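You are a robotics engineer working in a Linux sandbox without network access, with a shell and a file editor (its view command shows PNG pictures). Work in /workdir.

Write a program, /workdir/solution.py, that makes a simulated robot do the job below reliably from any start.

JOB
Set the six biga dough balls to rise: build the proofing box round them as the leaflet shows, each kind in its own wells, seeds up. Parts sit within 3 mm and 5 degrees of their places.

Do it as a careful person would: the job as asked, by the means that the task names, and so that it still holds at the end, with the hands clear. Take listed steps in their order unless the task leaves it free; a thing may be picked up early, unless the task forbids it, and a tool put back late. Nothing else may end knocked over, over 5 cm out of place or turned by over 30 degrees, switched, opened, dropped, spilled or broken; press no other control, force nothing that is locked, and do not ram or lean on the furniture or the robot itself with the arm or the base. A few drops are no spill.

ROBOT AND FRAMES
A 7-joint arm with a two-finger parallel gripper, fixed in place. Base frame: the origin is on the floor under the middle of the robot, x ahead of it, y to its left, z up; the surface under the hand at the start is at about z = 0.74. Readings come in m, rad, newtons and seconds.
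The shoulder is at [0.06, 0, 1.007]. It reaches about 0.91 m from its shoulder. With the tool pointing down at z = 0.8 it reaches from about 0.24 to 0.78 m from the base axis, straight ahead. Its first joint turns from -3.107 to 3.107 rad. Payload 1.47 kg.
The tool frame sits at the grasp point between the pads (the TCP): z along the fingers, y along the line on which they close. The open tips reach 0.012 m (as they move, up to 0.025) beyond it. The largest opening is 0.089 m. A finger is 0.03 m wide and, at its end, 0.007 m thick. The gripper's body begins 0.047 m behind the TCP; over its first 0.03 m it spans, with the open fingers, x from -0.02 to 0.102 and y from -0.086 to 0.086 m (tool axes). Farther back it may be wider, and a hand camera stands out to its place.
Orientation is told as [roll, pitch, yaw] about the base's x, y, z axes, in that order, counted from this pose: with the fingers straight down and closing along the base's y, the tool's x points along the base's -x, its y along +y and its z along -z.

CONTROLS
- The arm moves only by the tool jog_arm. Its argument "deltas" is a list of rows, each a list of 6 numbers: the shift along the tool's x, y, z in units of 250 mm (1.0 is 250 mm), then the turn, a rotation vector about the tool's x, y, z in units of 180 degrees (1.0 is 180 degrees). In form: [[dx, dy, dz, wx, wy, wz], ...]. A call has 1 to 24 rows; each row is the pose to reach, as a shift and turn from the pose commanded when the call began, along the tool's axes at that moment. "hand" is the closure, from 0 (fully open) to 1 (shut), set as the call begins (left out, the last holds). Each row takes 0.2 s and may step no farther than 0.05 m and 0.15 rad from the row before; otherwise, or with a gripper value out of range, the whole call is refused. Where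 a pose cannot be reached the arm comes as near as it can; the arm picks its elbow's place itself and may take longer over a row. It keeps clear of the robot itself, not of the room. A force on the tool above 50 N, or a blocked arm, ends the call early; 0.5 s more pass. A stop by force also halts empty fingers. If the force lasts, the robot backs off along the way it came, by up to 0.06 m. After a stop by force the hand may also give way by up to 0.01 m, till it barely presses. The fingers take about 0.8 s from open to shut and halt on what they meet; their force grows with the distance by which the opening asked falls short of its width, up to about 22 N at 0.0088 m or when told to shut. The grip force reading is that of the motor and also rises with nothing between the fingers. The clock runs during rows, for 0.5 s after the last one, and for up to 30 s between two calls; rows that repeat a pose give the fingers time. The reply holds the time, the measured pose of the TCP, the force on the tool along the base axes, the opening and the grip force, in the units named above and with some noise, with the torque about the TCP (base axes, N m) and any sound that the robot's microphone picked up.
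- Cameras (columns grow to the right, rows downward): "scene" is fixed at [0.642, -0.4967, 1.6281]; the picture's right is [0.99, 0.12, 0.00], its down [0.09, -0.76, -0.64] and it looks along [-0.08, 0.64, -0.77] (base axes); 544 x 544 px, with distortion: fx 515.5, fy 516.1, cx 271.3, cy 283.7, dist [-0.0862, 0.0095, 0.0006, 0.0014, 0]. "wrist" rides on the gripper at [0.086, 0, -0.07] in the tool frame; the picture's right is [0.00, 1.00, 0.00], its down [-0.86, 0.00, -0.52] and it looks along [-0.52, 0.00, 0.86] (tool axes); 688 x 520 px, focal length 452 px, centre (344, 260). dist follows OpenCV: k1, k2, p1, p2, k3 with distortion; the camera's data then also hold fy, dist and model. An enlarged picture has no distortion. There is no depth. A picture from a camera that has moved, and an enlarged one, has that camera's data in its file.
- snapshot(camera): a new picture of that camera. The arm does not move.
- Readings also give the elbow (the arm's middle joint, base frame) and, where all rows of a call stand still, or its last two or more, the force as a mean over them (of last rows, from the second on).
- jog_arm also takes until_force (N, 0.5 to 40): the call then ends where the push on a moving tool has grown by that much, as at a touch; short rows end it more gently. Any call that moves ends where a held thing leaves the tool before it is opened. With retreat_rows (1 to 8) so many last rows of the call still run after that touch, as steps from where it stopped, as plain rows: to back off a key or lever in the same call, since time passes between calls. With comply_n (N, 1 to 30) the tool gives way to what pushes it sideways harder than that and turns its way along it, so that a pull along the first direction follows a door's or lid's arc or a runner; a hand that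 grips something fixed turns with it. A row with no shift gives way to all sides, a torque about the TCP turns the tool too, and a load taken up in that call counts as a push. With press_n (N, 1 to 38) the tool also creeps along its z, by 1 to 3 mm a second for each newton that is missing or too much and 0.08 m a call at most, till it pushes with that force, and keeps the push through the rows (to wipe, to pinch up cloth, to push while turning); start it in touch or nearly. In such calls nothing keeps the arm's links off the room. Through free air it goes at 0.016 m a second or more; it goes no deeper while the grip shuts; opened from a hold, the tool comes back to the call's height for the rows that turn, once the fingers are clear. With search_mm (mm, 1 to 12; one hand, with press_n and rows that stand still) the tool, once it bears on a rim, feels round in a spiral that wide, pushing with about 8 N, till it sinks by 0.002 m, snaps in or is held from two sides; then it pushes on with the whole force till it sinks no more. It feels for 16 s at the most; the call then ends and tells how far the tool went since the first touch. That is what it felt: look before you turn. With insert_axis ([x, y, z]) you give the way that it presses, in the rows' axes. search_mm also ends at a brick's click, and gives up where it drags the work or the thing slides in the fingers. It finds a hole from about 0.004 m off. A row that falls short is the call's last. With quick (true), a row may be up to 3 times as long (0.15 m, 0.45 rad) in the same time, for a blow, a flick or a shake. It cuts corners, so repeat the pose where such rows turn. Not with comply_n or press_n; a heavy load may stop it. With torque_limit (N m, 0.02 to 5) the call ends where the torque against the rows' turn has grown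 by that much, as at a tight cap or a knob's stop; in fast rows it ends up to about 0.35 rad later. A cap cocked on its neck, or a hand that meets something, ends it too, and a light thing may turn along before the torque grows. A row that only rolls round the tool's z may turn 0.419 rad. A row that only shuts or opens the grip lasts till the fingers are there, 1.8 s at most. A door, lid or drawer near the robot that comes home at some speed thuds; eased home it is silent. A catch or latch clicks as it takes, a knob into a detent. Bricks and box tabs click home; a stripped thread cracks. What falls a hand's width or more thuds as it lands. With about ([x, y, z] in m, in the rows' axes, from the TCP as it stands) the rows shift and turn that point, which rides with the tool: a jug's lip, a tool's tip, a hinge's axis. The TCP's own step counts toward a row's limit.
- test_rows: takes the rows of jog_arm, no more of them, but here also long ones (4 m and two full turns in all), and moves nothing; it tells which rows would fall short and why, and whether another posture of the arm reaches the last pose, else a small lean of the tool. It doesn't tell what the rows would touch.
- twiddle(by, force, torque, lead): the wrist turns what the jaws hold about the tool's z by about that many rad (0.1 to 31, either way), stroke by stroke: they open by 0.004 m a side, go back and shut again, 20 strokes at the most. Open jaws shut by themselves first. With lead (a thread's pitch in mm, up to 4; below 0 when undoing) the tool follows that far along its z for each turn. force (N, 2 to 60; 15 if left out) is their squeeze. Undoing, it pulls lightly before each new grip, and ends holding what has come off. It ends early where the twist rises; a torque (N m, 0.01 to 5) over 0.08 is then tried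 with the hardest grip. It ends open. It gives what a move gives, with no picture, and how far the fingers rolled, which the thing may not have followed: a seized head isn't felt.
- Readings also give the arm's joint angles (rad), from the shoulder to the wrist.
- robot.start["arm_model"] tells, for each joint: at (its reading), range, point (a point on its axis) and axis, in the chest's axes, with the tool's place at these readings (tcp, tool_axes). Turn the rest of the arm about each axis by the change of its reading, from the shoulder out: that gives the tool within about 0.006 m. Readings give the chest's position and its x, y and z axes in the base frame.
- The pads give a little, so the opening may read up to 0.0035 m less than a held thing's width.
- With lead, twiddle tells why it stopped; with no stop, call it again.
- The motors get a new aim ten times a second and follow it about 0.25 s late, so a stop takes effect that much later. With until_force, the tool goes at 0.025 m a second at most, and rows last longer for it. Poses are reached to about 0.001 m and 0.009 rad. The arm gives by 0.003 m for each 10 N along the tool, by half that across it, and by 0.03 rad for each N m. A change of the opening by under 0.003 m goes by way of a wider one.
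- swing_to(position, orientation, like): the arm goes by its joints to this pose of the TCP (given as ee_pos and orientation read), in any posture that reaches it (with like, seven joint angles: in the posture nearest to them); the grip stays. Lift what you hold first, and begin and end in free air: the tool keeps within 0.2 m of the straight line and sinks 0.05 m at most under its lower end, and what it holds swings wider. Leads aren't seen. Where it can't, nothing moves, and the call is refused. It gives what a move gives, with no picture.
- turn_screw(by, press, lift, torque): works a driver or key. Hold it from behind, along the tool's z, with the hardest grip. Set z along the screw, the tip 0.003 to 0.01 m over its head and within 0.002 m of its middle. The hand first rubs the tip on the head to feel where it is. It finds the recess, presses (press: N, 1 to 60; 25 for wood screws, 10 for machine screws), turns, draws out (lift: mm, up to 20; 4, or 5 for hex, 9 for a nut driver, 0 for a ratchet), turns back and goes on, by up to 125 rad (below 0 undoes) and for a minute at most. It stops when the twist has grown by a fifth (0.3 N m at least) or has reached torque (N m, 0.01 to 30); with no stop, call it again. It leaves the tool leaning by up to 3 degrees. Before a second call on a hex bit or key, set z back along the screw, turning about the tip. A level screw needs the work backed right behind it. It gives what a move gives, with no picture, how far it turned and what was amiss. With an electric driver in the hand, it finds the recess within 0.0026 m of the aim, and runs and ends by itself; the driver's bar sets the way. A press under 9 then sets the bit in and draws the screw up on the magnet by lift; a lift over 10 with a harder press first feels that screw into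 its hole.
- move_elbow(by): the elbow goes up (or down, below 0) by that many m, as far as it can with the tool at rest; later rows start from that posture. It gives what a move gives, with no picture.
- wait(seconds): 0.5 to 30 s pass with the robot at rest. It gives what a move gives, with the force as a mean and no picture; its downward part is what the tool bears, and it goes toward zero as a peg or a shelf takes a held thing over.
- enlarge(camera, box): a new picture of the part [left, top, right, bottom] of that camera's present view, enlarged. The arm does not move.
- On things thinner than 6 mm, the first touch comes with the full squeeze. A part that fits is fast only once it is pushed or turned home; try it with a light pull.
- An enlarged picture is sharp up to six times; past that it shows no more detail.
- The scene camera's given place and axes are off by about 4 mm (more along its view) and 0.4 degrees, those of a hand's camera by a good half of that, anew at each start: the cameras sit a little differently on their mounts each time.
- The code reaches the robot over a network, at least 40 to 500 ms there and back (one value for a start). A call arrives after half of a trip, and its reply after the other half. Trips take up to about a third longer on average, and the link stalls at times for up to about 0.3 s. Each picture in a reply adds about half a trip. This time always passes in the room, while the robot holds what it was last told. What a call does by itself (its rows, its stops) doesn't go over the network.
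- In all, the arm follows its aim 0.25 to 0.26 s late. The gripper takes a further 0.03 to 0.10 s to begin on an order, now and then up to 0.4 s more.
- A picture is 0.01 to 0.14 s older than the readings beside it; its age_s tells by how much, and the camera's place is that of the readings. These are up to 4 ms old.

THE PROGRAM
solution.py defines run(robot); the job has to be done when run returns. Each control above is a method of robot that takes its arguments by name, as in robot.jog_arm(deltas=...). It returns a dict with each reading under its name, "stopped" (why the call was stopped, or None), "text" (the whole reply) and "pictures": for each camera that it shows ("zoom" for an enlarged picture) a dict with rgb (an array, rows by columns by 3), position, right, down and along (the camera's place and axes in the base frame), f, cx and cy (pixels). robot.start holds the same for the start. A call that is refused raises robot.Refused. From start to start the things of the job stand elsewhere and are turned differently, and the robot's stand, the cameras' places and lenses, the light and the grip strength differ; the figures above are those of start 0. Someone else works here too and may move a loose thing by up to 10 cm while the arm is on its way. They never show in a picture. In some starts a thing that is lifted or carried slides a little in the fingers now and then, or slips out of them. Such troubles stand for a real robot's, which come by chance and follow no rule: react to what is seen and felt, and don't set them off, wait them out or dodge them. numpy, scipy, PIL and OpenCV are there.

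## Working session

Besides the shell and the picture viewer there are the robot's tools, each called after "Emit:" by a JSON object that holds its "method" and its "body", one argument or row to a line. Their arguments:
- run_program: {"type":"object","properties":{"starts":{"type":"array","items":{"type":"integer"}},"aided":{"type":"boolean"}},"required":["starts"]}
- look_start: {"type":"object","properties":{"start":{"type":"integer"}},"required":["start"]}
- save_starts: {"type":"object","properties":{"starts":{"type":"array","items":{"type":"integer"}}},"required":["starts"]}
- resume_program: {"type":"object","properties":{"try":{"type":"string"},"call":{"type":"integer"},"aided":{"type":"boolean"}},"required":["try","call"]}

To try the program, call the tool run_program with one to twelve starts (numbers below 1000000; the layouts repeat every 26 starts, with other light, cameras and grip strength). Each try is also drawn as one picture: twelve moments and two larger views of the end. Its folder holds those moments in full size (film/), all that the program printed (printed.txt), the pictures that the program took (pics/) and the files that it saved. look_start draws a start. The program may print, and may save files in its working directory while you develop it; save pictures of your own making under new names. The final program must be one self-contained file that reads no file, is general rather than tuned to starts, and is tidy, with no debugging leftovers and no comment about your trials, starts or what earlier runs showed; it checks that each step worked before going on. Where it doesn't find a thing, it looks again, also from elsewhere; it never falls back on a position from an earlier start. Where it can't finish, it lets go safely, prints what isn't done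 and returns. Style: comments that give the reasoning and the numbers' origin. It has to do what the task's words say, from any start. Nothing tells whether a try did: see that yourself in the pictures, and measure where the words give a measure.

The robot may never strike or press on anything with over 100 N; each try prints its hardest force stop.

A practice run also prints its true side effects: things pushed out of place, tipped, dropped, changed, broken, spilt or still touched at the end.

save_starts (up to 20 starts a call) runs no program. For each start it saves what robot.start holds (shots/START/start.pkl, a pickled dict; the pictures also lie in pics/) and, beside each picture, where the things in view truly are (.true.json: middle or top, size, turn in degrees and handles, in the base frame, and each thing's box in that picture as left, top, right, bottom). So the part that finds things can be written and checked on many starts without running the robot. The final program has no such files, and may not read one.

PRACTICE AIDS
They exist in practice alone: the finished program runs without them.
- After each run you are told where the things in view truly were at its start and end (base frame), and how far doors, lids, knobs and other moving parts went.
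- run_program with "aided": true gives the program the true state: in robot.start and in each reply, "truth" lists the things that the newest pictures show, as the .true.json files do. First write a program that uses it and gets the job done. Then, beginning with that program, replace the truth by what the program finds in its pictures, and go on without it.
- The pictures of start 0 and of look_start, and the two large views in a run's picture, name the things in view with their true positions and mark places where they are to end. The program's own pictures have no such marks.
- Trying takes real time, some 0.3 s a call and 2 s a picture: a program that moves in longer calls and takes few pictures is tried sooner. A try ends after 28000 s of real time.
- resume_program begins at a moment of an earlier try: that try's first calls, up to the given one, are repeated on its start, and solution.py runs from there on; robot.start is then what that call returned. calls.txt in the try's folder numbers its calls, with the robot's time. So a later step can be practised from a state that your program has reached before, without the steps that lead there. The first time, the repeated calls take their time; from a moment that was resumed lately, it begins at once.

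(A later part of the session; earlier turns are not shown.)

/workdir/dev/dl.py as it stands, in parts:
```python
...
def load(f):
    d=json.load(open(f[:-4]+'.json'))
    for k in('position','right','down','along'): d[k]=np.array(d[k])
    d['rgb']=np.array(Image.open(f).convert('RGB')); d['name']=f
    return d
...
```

Emit:
{"method": "run_program", "body": {
  "starts": [211,214,215,216,217,218,219,220,221,222,224,226],
  "aided": true
}}

```text
start 211: the program ran to its end; ended at 1247 s after 576 calls; force stops 0; side effects: none; picture: runs/034_start211/film.png
truly, at the start (base frame, m): proofing box base middle [0.461, 0.029, 0.799], turned -90.0 degrees; terracotta warming tile middle [0.296, 0.01, 0.748], turned -88.0 degrees; roll pan middle [0.547, -0.226, 0.752], turned 86.0 degrees; wooden rail middle [0.6, 0.018, 0.75], turned 96.0 degrees; wooden rail middle [0.68, 0.088, 0.75], turned -80.0 degrees; floured dough ball middle [0.314, -0.108, 0.758], turned 89.0 degrees; floured dough ball middle [0.617, -0.457, 0.758], turned -153.0 degrees; poppy seed dough ball middle [0.269, -0.276, 0.763], turned -83.0 degrees; poppy seed dough ball middle [0.373, -0.445, 0.758], turned -90.0 degrees; flax seed dough ball middle [0.274, -0.398, 0.764], turned 131.0 degrees; flax seed dough ball middle [0.384, -0.369, 0.77], turned 14.0 degrees; short side pane middle [0.54, 0.294, 0.797], turned -64.0 degrees; short side pane middle [0.576, 0.311, 0.797], turned -64.0 degrees; long side pane middle [0.611, 0.329, 0.797], turned -64.0 degrees; long side pane middle [0.647, 0.347, 0.797], turned -64.0 degrees; proofing box lid middle [0.376, 0.355, 0.759], turned -93.0 degrees
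truly, at the end (base frame, m): proofing box base middle [0.461, 0.029, 0.799], turned -90.0 degrees; roll pan middle [0.461, 0.03, 0.792], turned -90.0 degrees; floured dough ball middle [0.428, 0.03, 0.802], turned 90.0 degrees; floured dough ball middle [0.493, 0.03, 0.802], turned -1.0 degrees; poppy seed dough ball middle [0.426, 0.094, 0.802], turned 40.0 degrees; poppy seed dough ball middle [0.495, -0.035, 0.802], turned 166.0 degrees; flax seed dough ball middle [0.495, 0.095, 0.802], turned -1.0 degrees; flax seed dough ball middle [0.429, -0.034, 0.802], turned 59.0 degrees; short side pane middle [0.462, -0.085, 0.809], turned 0.0 degrees; short side pane middle [0.46, 0.144, 0.809], turned 0.0 degrees; long side pane middle [0.377, 0.029, 0.809], turned -90.0 degrees; long side pane middle [0.547, 0.03, 0.809], turned -89.0 degrees; proofing box lid middle [0.461, 0.03, 0.868], turned -90.0 degrees; dial thermometer middle [0.461, 0.029, 0.865], turned -121.0 degrees; leaflet middle [0.829, 0.013, 0.873], turned -90.0 degrees; slotted pane stand middle [0.592, 0.32, 0.755], turned -64.0 degrees
lost []
Trying again: the floured dough ball is not where it was.
Trying again: the poppy seed dough ball lies 2.4 mm off.
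Trying again: the dial thermometer had to be laid down first.
DONE 575

start 214: the program ran to its end; ended at 1325 s after 595 calls; force stops 0; side effects: none; picture: runs/034_start214/film.png
truly, at the start (base frame, m): proofing box base middle [0.495, 0.262, 0.799], turned -53.0 degrees; terracotta warming tile middle [0.45, 0.074, 0.748], turned -51.0 degrees; roll pan middle [0.722, 0.123, 0.752], turned -41.0 degrees; wooden rail middle [0.655, 0.364, 0.75], turned -44.0 degrees; wooden rail middle [0.594, 0.371, 0.75], turned -45.0 degrees; floured dough ball middle [0.513, -0.019, 0.77], turned 56.0 degrees; floured dough ball middle [0.793, -0.094, 0.758], turned -47.0 degrees; poppy seed dough ball middle [0.63, -0.112, 0.77], turned 26.0 degrees; poppy seed dough ball middle [0.576, 0.064, 0.77], turned -128.0 degrees; flax seed dough ball middle [0.728, -0.188, 0.758], turned 0.0 degrees; flax seed dough ball middle [0.662, -0.017, 0.77], turned -45.0 degrees; short side pane middle [0.352, 0.495, 0.797], turned -29.0 degrees; short side pane middle [0.371, 0.53, 0.797], turned -29.0 degrees; long side pane middle [0.39, 0.565, 0.797], turned -29.0 degrees; long side pane middle [0.41, 0.6, 0.797], turned -29.0 degrees; proofing box lid middle [0.201, 0.394, 0.759], turned -49.0 degrees
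truly, at the end (base frame, m): proofing box base middle [0.495, 0.262, 0.799], turned -53.0 degrees; roll pan middle [0.497, 0.261, 0.792], turned -53.0 degrees; floured dough ball middle [0.471, 0.239, 0.802], turned 94.0 degrees; floured dough ball middle [0.525, 0.28, 0.802], turned 155.0 degrees; poppy seed dough ball middle [0.56, 0.229, 0.802], turned 11.0 degrees; poppy seed dough ball middle [0.434, 0.293, 0.802], turned 51.0 degrees; flax seed dough ball middle [0.485, 0.332, 0.802], turned 172.0 degrees; flax seed dough ball middle [0.51, 0.19, 0.802], turned 14.0 degrees; short side pane middle [0.565, 0.169, 0.809], turned 37.0 degrees; short side pane middle [0.426, 0.355, 0.809], turned -143.0 degrees; long side pane middle [0.428, 0.21, 0.809], turned -53.0 degrees; long side pane middle [0.563, 0.314, 0.809], turned -53.0 degrees; proofing box lid middle [0.496, 0.262, 0.868], turned 127.0 degrees; dial thermometer middle [0.495, 0.262, 0.865], turned 15.0 degrees; slotted pane stand middle [0.381, 0.548, 0.755], turned -29.0 degrees; leaflet middle [0.756, 0.452, 0.873], turned -49.0 degrees
lost []
Trying again: the poppy seed dough ball is not where it was.
Trying again: the poppy seed dough ball lies 2.9 mm off.
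Trying again: the flax seed dough ball lies 2.9 mm off.
Trying again: the dial thermometer had to be laid down first.
Trying again: the dial thermometer is not where it was.
DONE 594

start 215: the program ran to its end; ended at 1151 s after 486 calls; force stops 0; side effects: biga ball3 is still touched; picture: runs/034_start215/film.png
truly, at the start (base frame, m): proofing box base middle [0.463, -0.09, 0.799], turned -90.0 degrees; terracotta warming tile middle [0.306, -0.109, 0.748], turned -116.0 degrees; roll pan middle [0.539, -0.367, 0.752], turned -93.0 degrees; wooden rail middle [0.606, -0.035, 0.75], turned -93.0 degrees; wooden rail middle [0.655, -0.115, 0.75], turned -84.0 degrees; floured dough ball middle [0.4, -0.405, 0.77], turned -96.0 degrees; floured dough ball middle [0.683, -0.354, 0.758], turned -38.0 degrees; poppy seed dough ball middle [0.411, -0.289, 0.77], turned -47.0 degrees; poppy seed dough ball middle [0.377, -0.496, 0.77], turned 82.0 degrees; flax seed dough ball middle [0.625, -0.532, 0.758], turned -61.0 degrees; flax seed dough ball middle [0.47, -0.52, 0.758], turned 156.0 degrees; short side pane middle [0.526, 0.2, 0.797], turned -77.0 degrees; short side pane middle [0.565, 0.21, 0.797], turned -77.0 degrees; long side pane middle [0.604, 0.219, 0.797], turned -77.0 degrees; long side pane middle [0.643, 0.228, 0.797], turned -77.0 degrees; proofing box lid middle [0.376, 0.201, 0.759], turned -88.0 degrees
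truly, at the end (base frame, m): proofing box base middle [0.463, -0.09, 0.799], turned -90.0 degrees; roll pan middle [0.462, -0.088, 0.792], turned -90.0 degrees; floured dough ball middle [0.429, -0.089, 0.802], turned 4.0 degrees; floured dough ball middle [0.495, -0.088, 0.802], turned -24.0 degrees; poppy seed dough ball middle [0.494, -0.152, 0.802], turned -92.0 degrees; poppy seed dough ball middle [0.431, -0.025, 0.802], turned -144.0 degrees; flax seed dough ball middle [0.43, -0.152, 0.802], turned 164.0 degrees; flax seed dough ball middle [0.497, -0.023, 0.816], turned 106.0 degrees; short side pane middle [0.526, 0.2, 0.797], turned -77.0 degrees; short side pane middle [0.565, 0.21, 0.797], turned -77.0 degrees; long side pane middle [0.604, 0.219, 0.797], turned -77.0 degrees; long side pane middle [0.643, 0.228, 0.797], turned -77.0 degrees; proofing box lid middle [0.376, 0.201, 0.759], turned -88.0 degrees; dial thermometer middle [0.411, -0.607, 0.753], turned 65.0 degrees; slotted pane stand middle [0.584, 0.214, 0.755], turned -77.0 degrees; leaflet middle [0.819, -0.085, 0.873], turned -94.0 degrees
lost []
Trying again: the wooden rail is not where it was.
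Trying again: a move ended early (stopped in row 2: the held thing left the tool; the commanded pose is now the measured one).
Trying again: the flax seed dough ball lies 8.8 mm off.
Trying again: the flax seed dough ball lies 2.9 mm off.
Trying again: a swing ended early (the held thing left the tool; the commanded pose is now the measured one).
Trying again: the flax seed dough ball had to be laid down first.
Trying again: the flax seed dough ball had to be laid down first.
"solution.py", line 1812, in sink
    stop = self.arm.jog([raised(self.arm.aim, -depth * (k + 1) / count) for k in range(count)],
                        until_force=force)
  File "solution.py", line 199, in jog
    self.read(self.robot.jog_arm(deltas=rows, **options))
              ~~~~~~~~~~~~~~~~~~^^^^^^^^^^^^^^^^^^^^^^^^
  File "solution.py", line 2186, in call
    if s.n > s.limit: raise SystemError('call limit')
                      ^^^^^^^^^^^^^^^^^^^^^^^^^^^^^^^
SystemError: call limit

start 216: the program ran to its end; ended at 1191 s after 532 calls; force stops 0; side effects: none; picture: runs/034_start216/film.png
truly, at the start (base frame, m): proofing box base middle [0.462, 0.264, 0.799], turned -45.0 degrees; terracotta warming tile middle [0.34, 0.181, 0.748], turned -53.0 degrees; roll pan middle [0.723, 0.177, 0.752], turned -43.0 degrees; wooden rail middle [0.546, 0.367, 0.75], turned -42.0 degrees; wooden rail middle [0.58, 0.437, 0.75], turned -59.0 degrees; floured dough ball middle [0.453, 0.079, 0.758], turned -45.0 degrees; floured dough ball middle [0.529, 0.054, 0.77], turned -124.0 degrees; poppy seed dough ball middle [0.583, -0.124, 0.763], turned 62.0 degrees; poppy seed dough ball middle [0.678, -0.176, 0.758], turned 47.0 degrees; flax seed dough ball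 middle [0.766, -0.125, 0.758], turned 89.0 degrees; flax seed dough ball middle [0.474, -0.022, 0.763], turned 144.0 degrees; short side pane middle [0.321, 0.557, 0.797], turned -44.0 degrees; short side pane middle [0.348, 0.586, 0.797], turned -44.0 degrees; long side pane middle [0.376, 0.615, 0.797], turned -44.0 degrees; long side pane middle [0.404, 0.643, 0.797], turned -44.0 degrees; proofing box lid middle [0.165, 0.453, 0.759], turned -47.0 degrees
truly, at the end (base frame, m): proofing box base middle [0.462, 0.264, 0.799], turned -45.0 degrees; roll pan middle [0.462, 0.264, 0.792], turned -45.0 degrees; floured dough ball middle [0.439, 0.24, 0.802], turned 150.0 degrees; floured dough ball middle [0.486, 0.287, 0.802], turned -124.0 degrees; poppy seed dough ball middle [0.392, 0.287, 0.802], turned 2.0 degrees; poppy seed dough ball middle [0.531, 0.241, 0.802], turned 107.0 degrees; flax seed dough ball middle [0.441, 0.333, 0.802], turned -16.0 degrees; flax seed dough ball middle [0.483, 0.196, 0.802], turned 176.0 degrees; short side pane middle [0.543, 0.182, 0.809], turned 45.0 degrees; short side pane middle [0.38, 0.345, 0.809], turned -135.0 degrees; long side pane middle [0.401, 0.203, 0.809], turned -45.0 degrees; long side pane middle [0.523, 0.324, 0.809], turned -45.0 degrees; proofing box lid middle [0.463, 0.264, 0.868], turned -45.0 degrees; dial thermometer middle [0.462, 0.265, 0.865], turned 25.0 degrees; leaflet middle [0.708, 0.51, 0.873], turned -45.0 degrees
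lost []
Trying again: the dial thermometer had to be laid down first.
DONE 531

start 217: the program ran to its end; ended at 360 s after 167 calls; force stops 0; side effects: none; picture: runs/034_start217/film.png
truly, at the start (base frame, m): proofing box base middle [0.388, 0.35, 0.799], turned -46.0 degrees; terracotta warming tile middle [0.272, 0.256, 0.748], turned -50.0 degrees; roll pan middle [0.64, 0.2, 0.752], turned -45.0 degrees; wooden rail middle [0.496, 0.413, 0.75], turned -46.0 degrees; wooden rail middle [0.491, 0.51, 0.75], turned 138.0 degrees; floured dough ball middle [0.549, -0.042, 0.77], turned 149.0 degrees; floured dough ball middle [0.746, -0.043, 0.758], turned 109.0 degrees; poppy seed dough ball middle [0.494, 0.041, 0.77], turned -43.0 degrees; poppy seed dough ball middle [0.387, 0.139, 0.758], turned 125.0 degrees; flax seed dough ball middle [0.637, -0.013, 0.763], turned 67.0 degrees; flax seed dough ball middle [0.592, 0.071, 0.77], turned -94.0 degrees; short side pane middle [0.242, 0.622, 0.797], turned -54.0 degrees; short side pane middle [0.274, 0.646, 0.797], turned -54.0 degrees; long side pane middle [0.306, 0.67, 0.797], turned -54.0 degrees; long side pane middle [0.338, 0.694, 0.797], turned -54.0 degrees; proofing box lid middle [0.115, 0.529, 0.759], turned 137.0 degrees
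truly, at the end (base frame, m): proofing box base middle [0.388, 0.349, 0.799], turned -47.0 degrees; terracotta warming tile middle [0.387, 0.349, 0.768], turned -47.0 degrees; roll pan middle [0.64, 0.2, 0.752], turned -45.0 degrees; wooden rail middle [0.49, 0.409, 0.747], turned -39.0 degrees; wooden rail middle [0.491, 0.51, 0.75], turned 138.0 degrees; floured dough ball middle [0.549, -0.042, 0.77], turned 149.0 degrees; floured dough ball middle [0.746, -0.043, 0.758], turned 109.0 degrees; poppy seed dough ball middle [0.494, 0.041, 0.77], turned -43.0 degrees; poppy seed dough ball middle [0.387, 0.139, 0.758], turned 125.0 degrees; flax seed dough ball middle [0.637, -0.013, 0.763], turned 67.0 degrees; flax seed dough ball middle [0.592, 0.071, 0.77], turned -94.0 degrees; short side pane middle [0.242, 0.622, 0.797], turned -54.0 degrees; short side pane middle [0.274, 0.646, 0.797], turned -54.0 degrees; long side pane middle [0.306, 0.67, 0.797], turned -54.0 degrees; long side pane middle [0.338, 0.694, 0.797], turned -54.0 degrees; proofing box lid middle [0.115, 0.529, 0.759], turned 137.0 degrees
lost []
Trying again: the wooden rail is not seen in the hand.
Trying again: the wooden rail is not where it was.
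Trying again: the wooden rail is not where it was.
Trying again: the wooden rail is not where it was.
Trying again: the wooden rail is not where it was.
Trying again: the wooden rail is not where it was.
Trying again: the wooden rail is not where it was.
GIVE UP at 1 the wooden rail is not where it was

start 218: the program ran to its end; ended at 1130 s after 549 calls; force stops 0; side effects: none; picture: runs/034_start218/film.png
truly, at the start (base frame, m): proofing box base middle [0.468, 0.044, 0.799], turned -85.0 degrees; terracotta warming tile middle [0.305, 0.053, 0.748], turned -102.0 degrees; roll pan middle [0.548, -0.265, 0.752], turned -90.0 degrees; wooden rail middle [0.599, 0.015, 0.75], turned -87.0 degrees; wooden rail middle [0.663, -0.01, 0.75], turned 96.0 degrees; floured dough ball middle [0.4, -0.398, 0.758], turned 68.0 degrees; floured dough ball middle [0.671, -0.304, 0.758], turned -145.0 degrees; poppy seed dough ball middle [0.406, -0.284, 0.77], turned -23.0 degrees; poppy seed dough ball middle [0.447, -0.508, 0.758], turned -144.0 degrees; flax seed dough ball middle [0.321, -0.315, 0.77], turned 42.0 degrees; flax seed dough ball middle [0.326, -0.152, 0.77], turned -145.0 degrees; short side pane middle [0.541, 0.298, 0.797], turned -93.0 degrees; short side pane middle [0.581, 0.295, 0.797], turned -93.0 degrees; long side pane middle [0.621, 0.293, 0.797], turned -93.0 degrees; long side pane middle [0.661, 0.291, 0.797], turned -93.0 degrees; proofing box lid middle [0.402, 0.39, 0.759], turned 89.0 degrees
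truly, at the end (base frame, m): proofing box base middle [0.468, 0.044, 0.799], turned -85.0 degrees; roll pan middle [0.469, 0.043, 0.792], turned -85.0 degrees; floured dough ball middle [0.501, 0.046, 0.802], turned -2.0 degrees; floured dough ball middle [0.436, 0.039, 0.802], turned -155.0 degrees; poppy seed dough ball middle [0.43, 0.104, 0.802], turned -62.0 degrees; poppy seed dough ball middle [0.506, -0.018, 0.802], turned -3.0 degrees; flax seed dough ball middle [0.496, 0.11, 0.802], turned -83.0 degrees; flax seed dough ball middle [0.443, -0.024, 0.802], turned -94.0 degrees; short side pane middle [0.478, -0.071, 0.809], turned -174.0 degrees; short side pane middle [0.457, 0.159, 0.809], turned -175.0 degrees; long side pane middle [0.383, 0.036, 0.809], turned 95.0 degrees; long side pane middle [0.553, 0.052, 0.809], turned 95.0 degrees; proofing box lid middle [0.47, 0.043, 0.868], turned 95.0 degrees; dial thermometer middle [0.47, 0.043, 0.865], turned 126.0 degrees; slotted pane stand middle [0.6, 0.294, 0.755], turned -93.0 degrees; leaflet middle [0.82, 0.071, 0.873], turned -86.0 degrees
lost []
Trying again: a move ended early (stopped in row 5: the held thing left the tool; the commanded pose is now the measured one).
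Trying again: the flax seed dough ball is not seen in the hand.
Trying again: a move ended early (stopped in row 1: the held thing left the tool; the commanded pose is now the measured one).
DONE 548

start 219: the program ran to its end; ended at 1031 s after 475 calls; force stops 0; side effects: none; picture: runs/034_start219/film.png
truly, at the start (base frame, m): proofing box base middle [0.386, 0.365, 0.799], turned -44.0 degrees; terracotta warming tile middle [0.278, 0.231, 0.748], turned -29.0 degrees; roll pan middle [0.651, 0.238, 0.752], turned -67.0 degrees; wooden rail middle [0.499, 0.423, 0.75], turned -46.0 degrees; wooden rail middle [0.483, 0.527, 0.75], turned -36.0 degrees; floured dough ball middle [0.334, 0.126, 0.758], turned 12.0 degrees; floured dough ball middle [0.612, 0.028, 0.77], turned -50.0 degrees; poppy seed dough ball middle [0.495, 0.127, 0.77], turned -122.0 degrees; poppy seed dough ball middle [0.566, -0.095, 0.76], turned 167.0 degrees; flax seed dough ball middle [0.706, -0.009, 0.758], turned 6.0 degrees; flax seed dough ball middle [0.561, 0.089, 0.77], turned -50.0 degrees; short side pane middle [0.238, 0.608, 0.797], turned -29.0 degrees; short side pane middle [0.258, 0.643, 0.797], turned -29.0 degrees; long side pane middle [0.277, 0.678, 0.797], turned -29.0 degrees; long side pane middle [0.297, 0.713, 0.797], turned -29.0 degrees; proofing box lid middle [0.111, 0.501, 0.759], turned -50.0 degrees
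truly, at the end (base frame, m): proofing box base middle [0.386, 0.365, 0.799], turned -44.0 degrees; roll pan middle [0.387, 0.364, 0.792], turned -44.0 degrees; wooden rail middle [0.352, 0.329, 0.77], turned 136.0 degrees; floured dough ball middle [0.364, 0.341, 0.802], turned 43.0 degrees; floured dough ball middle [0.411, 0.388, 0.802], turned -79.0 degrees; poppy seed dough ball middle [0.318, 0.385, 0.802], turned -121.0 degrees; poppy seed dough ball middle [0.456, 0.342, 0.802], turned 47.0 degrees; flax seed dough ball middle [0.364, 0.433, 0.802], turned 81.0 degrees; flax seed dough ball middle [0.41, 0.297, 0.802], turned 12.0 degrees; short side pane middle [0.222, 0.579, 0.797], turned -29.0 degrees; short side pane middle [0.24, 0.612, 0.797], turned -29.0 degrees; long side pane middle [0.259, 0.646, 0.797], turned -29.0 degrees; long side pane middle [0.279, 0.681, 0.797], turned -29.0 degrees; proofing box lid middle [0.111, 0.501, 0.759], turned -50.0 degrees; dial thermometer middle [0.832, 0.124, 0.783], turned 27.0 degrees
lost []
Trying again: the poppy seed dough ball lies 2.5 mm off.
Trying again: the long side pane is not where it was.
Trying again: there is no way to take the long side pane.
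Trying again: there is no way to take the long side pane.
Trying again: there is no way to take the long side pane.
Trying again: there is no way to take the long side pane.
Trying again: there is no way to take the long side pane.
Trying again: there is no way to take the long side pane.
GIVE UP at 10 there is no way to take the long side pane

start 220: the program ran to its end; ended at 1130 s after 523 calls; force stops 0; side effects: none; picture: runs/034_start220/film.png
truly, at the start (base frame, m): proofing box base middle [0.405, 0.299, 0.799], turned -43.0 degrees; terracotta warming tile middle [0.294, 0.198, 0.748], turned -53.0 degrees; roll pan middle [0.682, 0.153, 0.752], turned -51.0 degrees; wooden rail middle [0.543, 0.355, 0.75], turned -51.0 degrees; wooden rail middle [0.621, 0.392, 0.75], turned -51.0 degrees; floured dough ball middle [0.451, 0.032, 0.77], turned 42.0 degrees; floured dough ball middle [0.692, -0.116, 0.758], turned -160.0 degrees; poppy seed dough ball middle [0.39, 0.072, 0.758], turned 149.0 degrees; poppy seed dough ball middle [0.834, -0.04, 0.758], turned -146.0 degrees; flax seed dough ball middle [0.616, -0.068, 0.77], turned 86.0 degrees; flax seed dough ball middle [0.531, 0.108, 0.77], turned -126.0 degrees; short side pane middle [0.269, 0.579, 0.797], turned -56.0 degrees; short side pane middle [0.302, 0.601, 0.797], turned -56.0 degrees; long side pane middle [0.335, 0.624, 0.797], turned -56.0 degrees; long side pane middle [0.369, 0.646, 0.797], turned -56.0 degrees; proofing box lid middle [0.137, 0.497, 0.759], turned -53.0 degrees
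truly, at the end (base frame, m): proofing box base middle [0.405, 0.299, 0.799], turned -43.0 degrees; roll pan middle [0.402, 0.3, 0.792], turned -43.0 degrees; floured dough ball middle [0.379, 0.276, 0.802], turned 119.0 degrees; floured dough ball middle [0.424, 0.324, 0.802], turned -109.0 degrees; poppy seed dough ball middle [0.333, 0.32, 0.802], turned -149.0 degrees; poppy seed dough ball middle [0.471, 0.279, 0.802], turned -99.0 degrees; flax seed dough ball middle [0.377, 0.367, 0.802], turned -14.0 degrees; flax seed dough ball middle [0.426, 0.233, 0.802], turned -64.0 degrees; short side pane middle [0.489, 0.22, 0.809], turned 47.0 degrees; short side pane middle [0.322, 0.378, 0.809], turned -133.0 degrees; long side pane middle [0.346, 0.237, 0.809], turned -43.0 degrees; long side pane middle [0.464, 0.361, 0.809], turned -43.0 degrees; proofing box lid middle [0.407, 0.299, 0.868], turned 137.0 degrees; dial thermometer middle [0.407, 0.299, 0.865], turned 148.0 degrees; floured board middle [0.557, 0.015, 0.746], turned -47.0 degrees; slotted pane stand middle [0.318, 0.612, 0.755], turned -56.0 degrees
lost []
Trying again: the roll pan is not seen in the hand.
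Trying again: a move ended early (stopped in row 5: the held thing left the tool; the commanded pose is now the measured one).
DONE 522

start 221: the program ran to its end; ended at 1215 s after 592 calls; force stops 0; side effects: none; picture: runs/034_start221/film.png
truly, at the start (base frame, m): proofing box base middle [0.522, 0.076, 0.799], turned -93.0 degrees; terracotta warming tile middle [0.363, 0.081, 0.748], turned -83.0 degrees; roll pan middle [0.68, -0.21, 0.752], turned -13.0 degrees; wooden rail middle [0.648, 0.039, 0.75], turned -88.0 degrees; wooden rail middle [0.686, 0.004, 0.75], turned 92.0 degrees; floured dough ball middle [0.395, -0.105, 0.77], turned 19.0 degrees; floured dough ball middle [0.321, -0.312, 0.763], turned 132.0 degrees; poppy seed dough ball middle [0.437, -0.312, 0.77], turned -96.0 degrees; poppy seed dough ball middle [0.524, -0.118, 0.763], turned 109.0 degrees; flax seed dough ball middle [0.501, -0.423, 0.758], turned -16.0 degrees; flax seed dough ball middle [0.408, -0.43, 0.758], turned 11.0 degrees; short side pane middle [0.581, 0.319, 0.797], turned -77.0 degrees; short side pane middle [0.619, 0.328, 0.797], turned -77.0 degrees; long side pane middle [0.658, 0.337, 0.797], turned -77.0 degrees; long side pane middle [0.697, 0.346, 0.797], turned -77.0 degrees; proofing box lid middle [0.436, 0.407, 0.759], turned -88.0 degrees
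truly, at the end (base frame, m): proofing box base middle [0.522, 0.076, 0.799], turned -93.0 degrees; roll pan middle [0.522, 0.076, 0.792], turned 87.0 degrees; floured dough ball middle [0.555, 0.074, 0.802], turned 171.0 degrees; floured dough ball middle [0.49, 0.078, 0.802], turned -46.0 degrees; poppy seed dough ball middle [0.493, 0.142, 0.802], turned 36.0 degrees; poppy seed dough ball middle [0.551, 0.011, 0.802], turned 79.0 degrees; flax seed dough ball middle [0.559, 0.139, 0.802], turned -153.0 degrees; flax seed dough ball middle [0.487, 0.014, 0.802], turned -123.0 degrees; short side pane middle [0.529, 0.191, 0.809], turned 177.0 degrees; short side pane middle [0.517, -0.039, 0.809], turned 177.0 degrees; long side pane middle [0.608, 0.073, 0.809], turned 87.0 degrees; long side pane middle [0.437, 0.081, 0.809], turned 87.0 degrees; proofing box lid middle [0.521, 0.078, 0.868], turned 87.0 degrees; dial thermometer middle [0.521, 0.078, 0.865], turned -167.0 degrees; slotted pane stand middle [0.638, 0.332, 0.755], turned -77.0 degrees; leaflet middle [0.865, 0.137, 0.873], turned -91.0 degrees
lost []
Trying again: a move ended early (stopped in row 1: the held thing left the tool; the commanded pose is now the measured one).
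Trying again: a move ended early (stopped in row 1: the held thing left the tool; the commanded pose is now the measured one).
Trying again: a move ended early (stopped in row 1: the held thing left the tool; the commanded pose is now the measured one).
Trying again: the long side pane does not go in.
DONE 591

start 222: the program ran to its end; ended at 1264 s after 572 calls; force stops 0; side effects: none; picture: runs/034_start222/film.png
truly, at the start (base frame, m): proofing box base middle [0.461, -0.061, 0.799], turned -92.0 degrees; terracotta warming tile middle [0.308, -0.025, 0.748], turned 82.0 degrees; roll pan middle [0.578, -0.36, 0.752], turned -7.0 degrees; wooden rail middle [0.584, -0.152, 0.75], turned -90.0 degrees; wooden rail middle [0.651, -0.035, 0.75], turned -75.0 degrees; floured dough ball middle [0.308, -0.218, 0.758], turned 153.0 degrees; floured dough ball middle [0.348, -0.456, 0.77], turned -74.0 degrees; poppy seed dough ball middle [0.377, -0.37, 0.77], turned -81.0 degrees; poppy seed dough ball middle [0.406, -0.3, 0.77], turned -90.0 degrees; flax seed dough ball middle [0.368, -0.546, 0.758], turned -2.0 degrees; flax seed dough ball middle [0.49, -0.596, 0.758], turned -75.0 degrees; short side pane middle [0.593, 0.215, 0.797], turned -65.0 degrees; long side pane middle [0.629, 0.232, 0.797], turned -65.0 degrees; long side pane middle [0.665, 0.249, 0.797], turned -65.0 degrees; proofing box lid middle [0.36, 0.213, 0.759], turned -90.0 degrees; dial thermometer middle [0.526, -0.508, 0.783], turned -114.0 degrees
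truly, at the end (base frame, m): proofing box base middle [0.461, -0.061, 0.799], turned -92.0 degrees; roll pan middle [0.461, -0.06, 0.792], turned 88.0 degrees; floured dough ball middle [0.494, -0.062, 0.802], turned -120.0 degrees; floured dough ball middle [0.427, -0.06, 0.802], turned 89.0 degrees; poppy seed dough ball middle [0.429, 0.005, 0.802], turned 53.0 degrees; poppy seed dough ball middle [0.492, -0.125, 0.802], turned -137.0 degrees; flax seed dough ball middle [0.496, 0.003, 0.802], turned 161.0 degrees; flax seed dough ball middle [0.426, -0.123, 0.802], turned 148.0 degrees; short side pane middle [0.465, 0.054, 0.809], turned 178.0 degrees; short side pane middle [0.458, -0.175, 0.809], turned 178.0 degrees; long side pane middle [0.546, -0.064, 0.809], turned 88.0 degrees; long side pane middle [0.377, -0.059, 0.809], turned 88.0 degrees; proofing box lid middle [0.461, -0.06, 0.868], turned 88.0 degrees; dial thermometer middle [0.462, -0.06, 0.865], turned 170.0 degrees; leaflet middle [0.831, -0.076, 0.873], turned -91.0 degrees; slotted pane stand middle [0.609, 0.223, 0.755], turned -65.0 degrees
lost []
Trying again: the poppy seed dough ball is not where it was.
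Trying again: the long side pane does not go in.
DONE 571

start 224: the program ran to its end; ended at 1309 s after 620 calls; force stops 0; side effects: none; picture: runs/034_start224/film.png
truly, at the start (base frame, m): proofing box base middle [0.444, 0.294, 0.799], turned -44.0 degrees; terracotta warming tile middle [0.413, 0.115, 0.748], turned 128.0 degrees; roll pan middle [0.687, 0.189, 0.752], turned 43.0 degrees; wooden rail middle [0.587, 0.352, 0.75], turned -30.0 degrees; wooden rail middle [0.5, 0.543, 0.75], turned 131.0 degrees; floured dough ball middle [0.554, 0.065, 0.77], turned -124.0 degrees; floured dough ball middle [0.883, -0.043, 0.758], turned -112.0 degrees; poppy seed dough ball middle [0.767, 0.044, 0.758], turned -137.0 degrees; poppy seed dough ball middle [0.668, -0.158, 0.758], turned 53.0 degrees; flax seed dough ball middle [0.771, -0.107, 0.758], turned -16.0 degrees; flax seed dough ball middle [0.617, 0.016, 0.77], turned -48.0 degrees; short side pane middle [0.279, 0.527, 0.797], turned -45.0 degrees; short side pane middle [0.307, 0.555, 0.797], turned -45.0 degrees; long side pane middle [0.336, 0.583, 0.797], turned -45.0 degrees; long side pane middle [0.364, 0.612, 0.797], turned -45.0 degrees; proofing box lid middle [0.176, 0.446, 0.759], turned -46.0 degrees
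truly, at the end (base frame, m): proofing box base middle [0.325, 0.253, 0.799], turned -71.0 degrees; roll pan middle [0.326, 0.253, 0.792], turned -70.0 degrees; floured dough ball middle [0.296, 0.242, 0.802], turned -149.0 degrees; floured dough ball middle [0.357, 0.265, 0.802], turned -137.0 degrees; poppy seed dough ball middle [0.273, 0.302, 0.802], turned -102.0 degrees; poppy seed dough ball middle [0.379, 0.202, 0.802], turned -89.0 degrees; flax seed dough ball middle [0.335, 0.323, 0.802], turned 34.0 degrees; flax seed dough ball middle [0.317, 0.181, 0.802], turned 167.0 degrees; short side pane middle [0.364, 0.145, 0.809], turned -161.0 degrees; short side pane middle [0.287, 0.361, 0.809], turned 19.0 degrees; long side pane middle [0.245, 0.226, 0.809], turned -71.0 degrees; long side pane middle [0.406, 0.282, 0.809], turned -71.0 degrees; proofing box lid middle [0.326, 0.253, 0.868], turned -71.0 degrees; dial thermometer middle [0.326, 0.253, 0.865], turned -176.0 degrees; floured board middle [0.587, -0.01, 0.746], turned -48.0 degrees; slotted pane stand middle [0.32, 0.568, 0.755], turned -45.0 degrees
lost []
Trying again: the terracotta warming tile is not where it was.
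Trying again: a move ended early (stopped in row 1: the held thing left the tool; the commanded pose is now the measured one).
Trying again: the roll pan is not seen in the hand.
Trying again: the proofing box base is not where it was.
Trying again: the poppy seed dough ball lies 2.7 mm off.
DONE 619

start 226: the program ran to its end; ended at 1112 s after 405 calls; force stops 0; side effects: biga ball1 on the floor; picture: runs/034_start226/film.png
truly, at the start (base frame, m): proofing box base middle [0.423, 0.382, 0.799], turned -43.0 degrees; terracotta warming tile middle [0.319, 0.242, 0.748], turned -49.0 degrees; roll pan middle [0.686, 0.232, 0.752], turned -49.0 degrees; wooden rail middle [0.476, 0.519, 0.75], turned -42.0 degrees; wooden rail middle [0.533, 0.543, 0.75], turned 140.0 degrees; floured dough ball middle [0.557, -0.035, 0.763], turned -31.0 degrees; floured dough ball middle [0.613, 0.1, 0.77], turned 17.0 degrees; poppy seed dough ball middle [0.554, 0.17, 0.77], turned 80.0 degrees; poppy seed dough ball middle [0.248, 0.351, 0.758], turned -102.0 degrees; flax seed dough ball middle [0.66, -0.042, 0.758], turned -104.0 degrees; flax seed dough ball middle [0.433, 0.177, 0.758], turned 46.0 degrees; short side pane middle [0.27, 0.616, 0.797], turned -26.0 degrees; short side pane middle [0.287, 0.652, 0.797], turned -26.0 degrees; long side pane middle [0.305, 0.688, 0.797], turned -26.0 degrees; long side pane middle [0.323, 0.724, 0.797], turned -26.0 degrees; proofing box lid middle [0.139, 0.52, 0.759], turned -49.0 degrees
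truly, at the end (base frame, m): proofing box base middle [0.423, 0.382, 0.799], turned -43.0 degrees; roll pan middle [0.423, 0.384, 0.792], turned -43.0 degrees; floured dough ball middle [0.317, -0.122, 0.019], turned 147.0 degrees; floured dough ball middle [0.445, 0.407, 0.802], turned 47.0 degrees; poppy seed dough ball middle [0.554, 0.171, 0.77], turned 80.0 degrees; poppy seed dough ball middle [0.248, 0.351, 0.758], turned -102.0 degrees; flax seed dough ball middle [0.66, -0.042, 0.758], turned -104.0 degrees; flax seed dough ball middle [0.433, 0.177, 0.758], turned 46.0 degrees; short side pane middle [0.27, 0.616, 0.797], turned -26.0 degrees; short side pane middle [0.287, 0.652, 0.797], turned -26.0 degrees; long side pane middle [0.305, 0.688, 0.797], turned -26.0 degrees; long side pane middle [0.323, 0.724, 0.797], turned -26.0 degrees; proofing box lid middle [0.139, 0.52, 0.759], turned -49.0 degrees; dial thermometer middle [0.788, 0.335, 0.753], turned -128.0 degrees; slotted pane stand middle [0.296, 0.669, 0.755], turned -26.0 degrees
lost []
Trying again: a move ended early (stopped in row 7: the held thing left the tool; the commanded pose is now the measured one).
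Trying again: a move ended early (stopped in row 8: the held thing left the tool; the commanded pose is now the measured one).
Trying again: there is no way to take the floured dough ball.
Trying again: there is no way to take the floured dough ball.
Trying again: there is no way to take the floured dough ball.
Trying again: there is no way to take the floured dough ball.
Trying again: there is no way to take the floured dough ball.
Trying again: the floured dough ball is not where it was.
Trying again: there is no way to take the floured dough ball.
e "solution.py", line 268, in swing
    self.read(self.robot.swing_to(position=goal[:3, 3].tolist(), orientation=angles.tolist(),
              ~~~~~~~~~~~~~~~~~~~^^^^^^^^^^^^^^^^^^^^^^^^^^^^^^^^^^^^^^^^^^^^^^^^^^^^^^^^^^^^
                                  like=q.tolist()))
                                  ^^^^^^^^^^^^^^^^
  File "solution.py", line 2186, in call
    if s.n > s.limit: raise SystemError('call limit')
                      ^^^^^^^^^^^^^^^^^^^^^^^^^^^^^^^
SystemError: call limit
```

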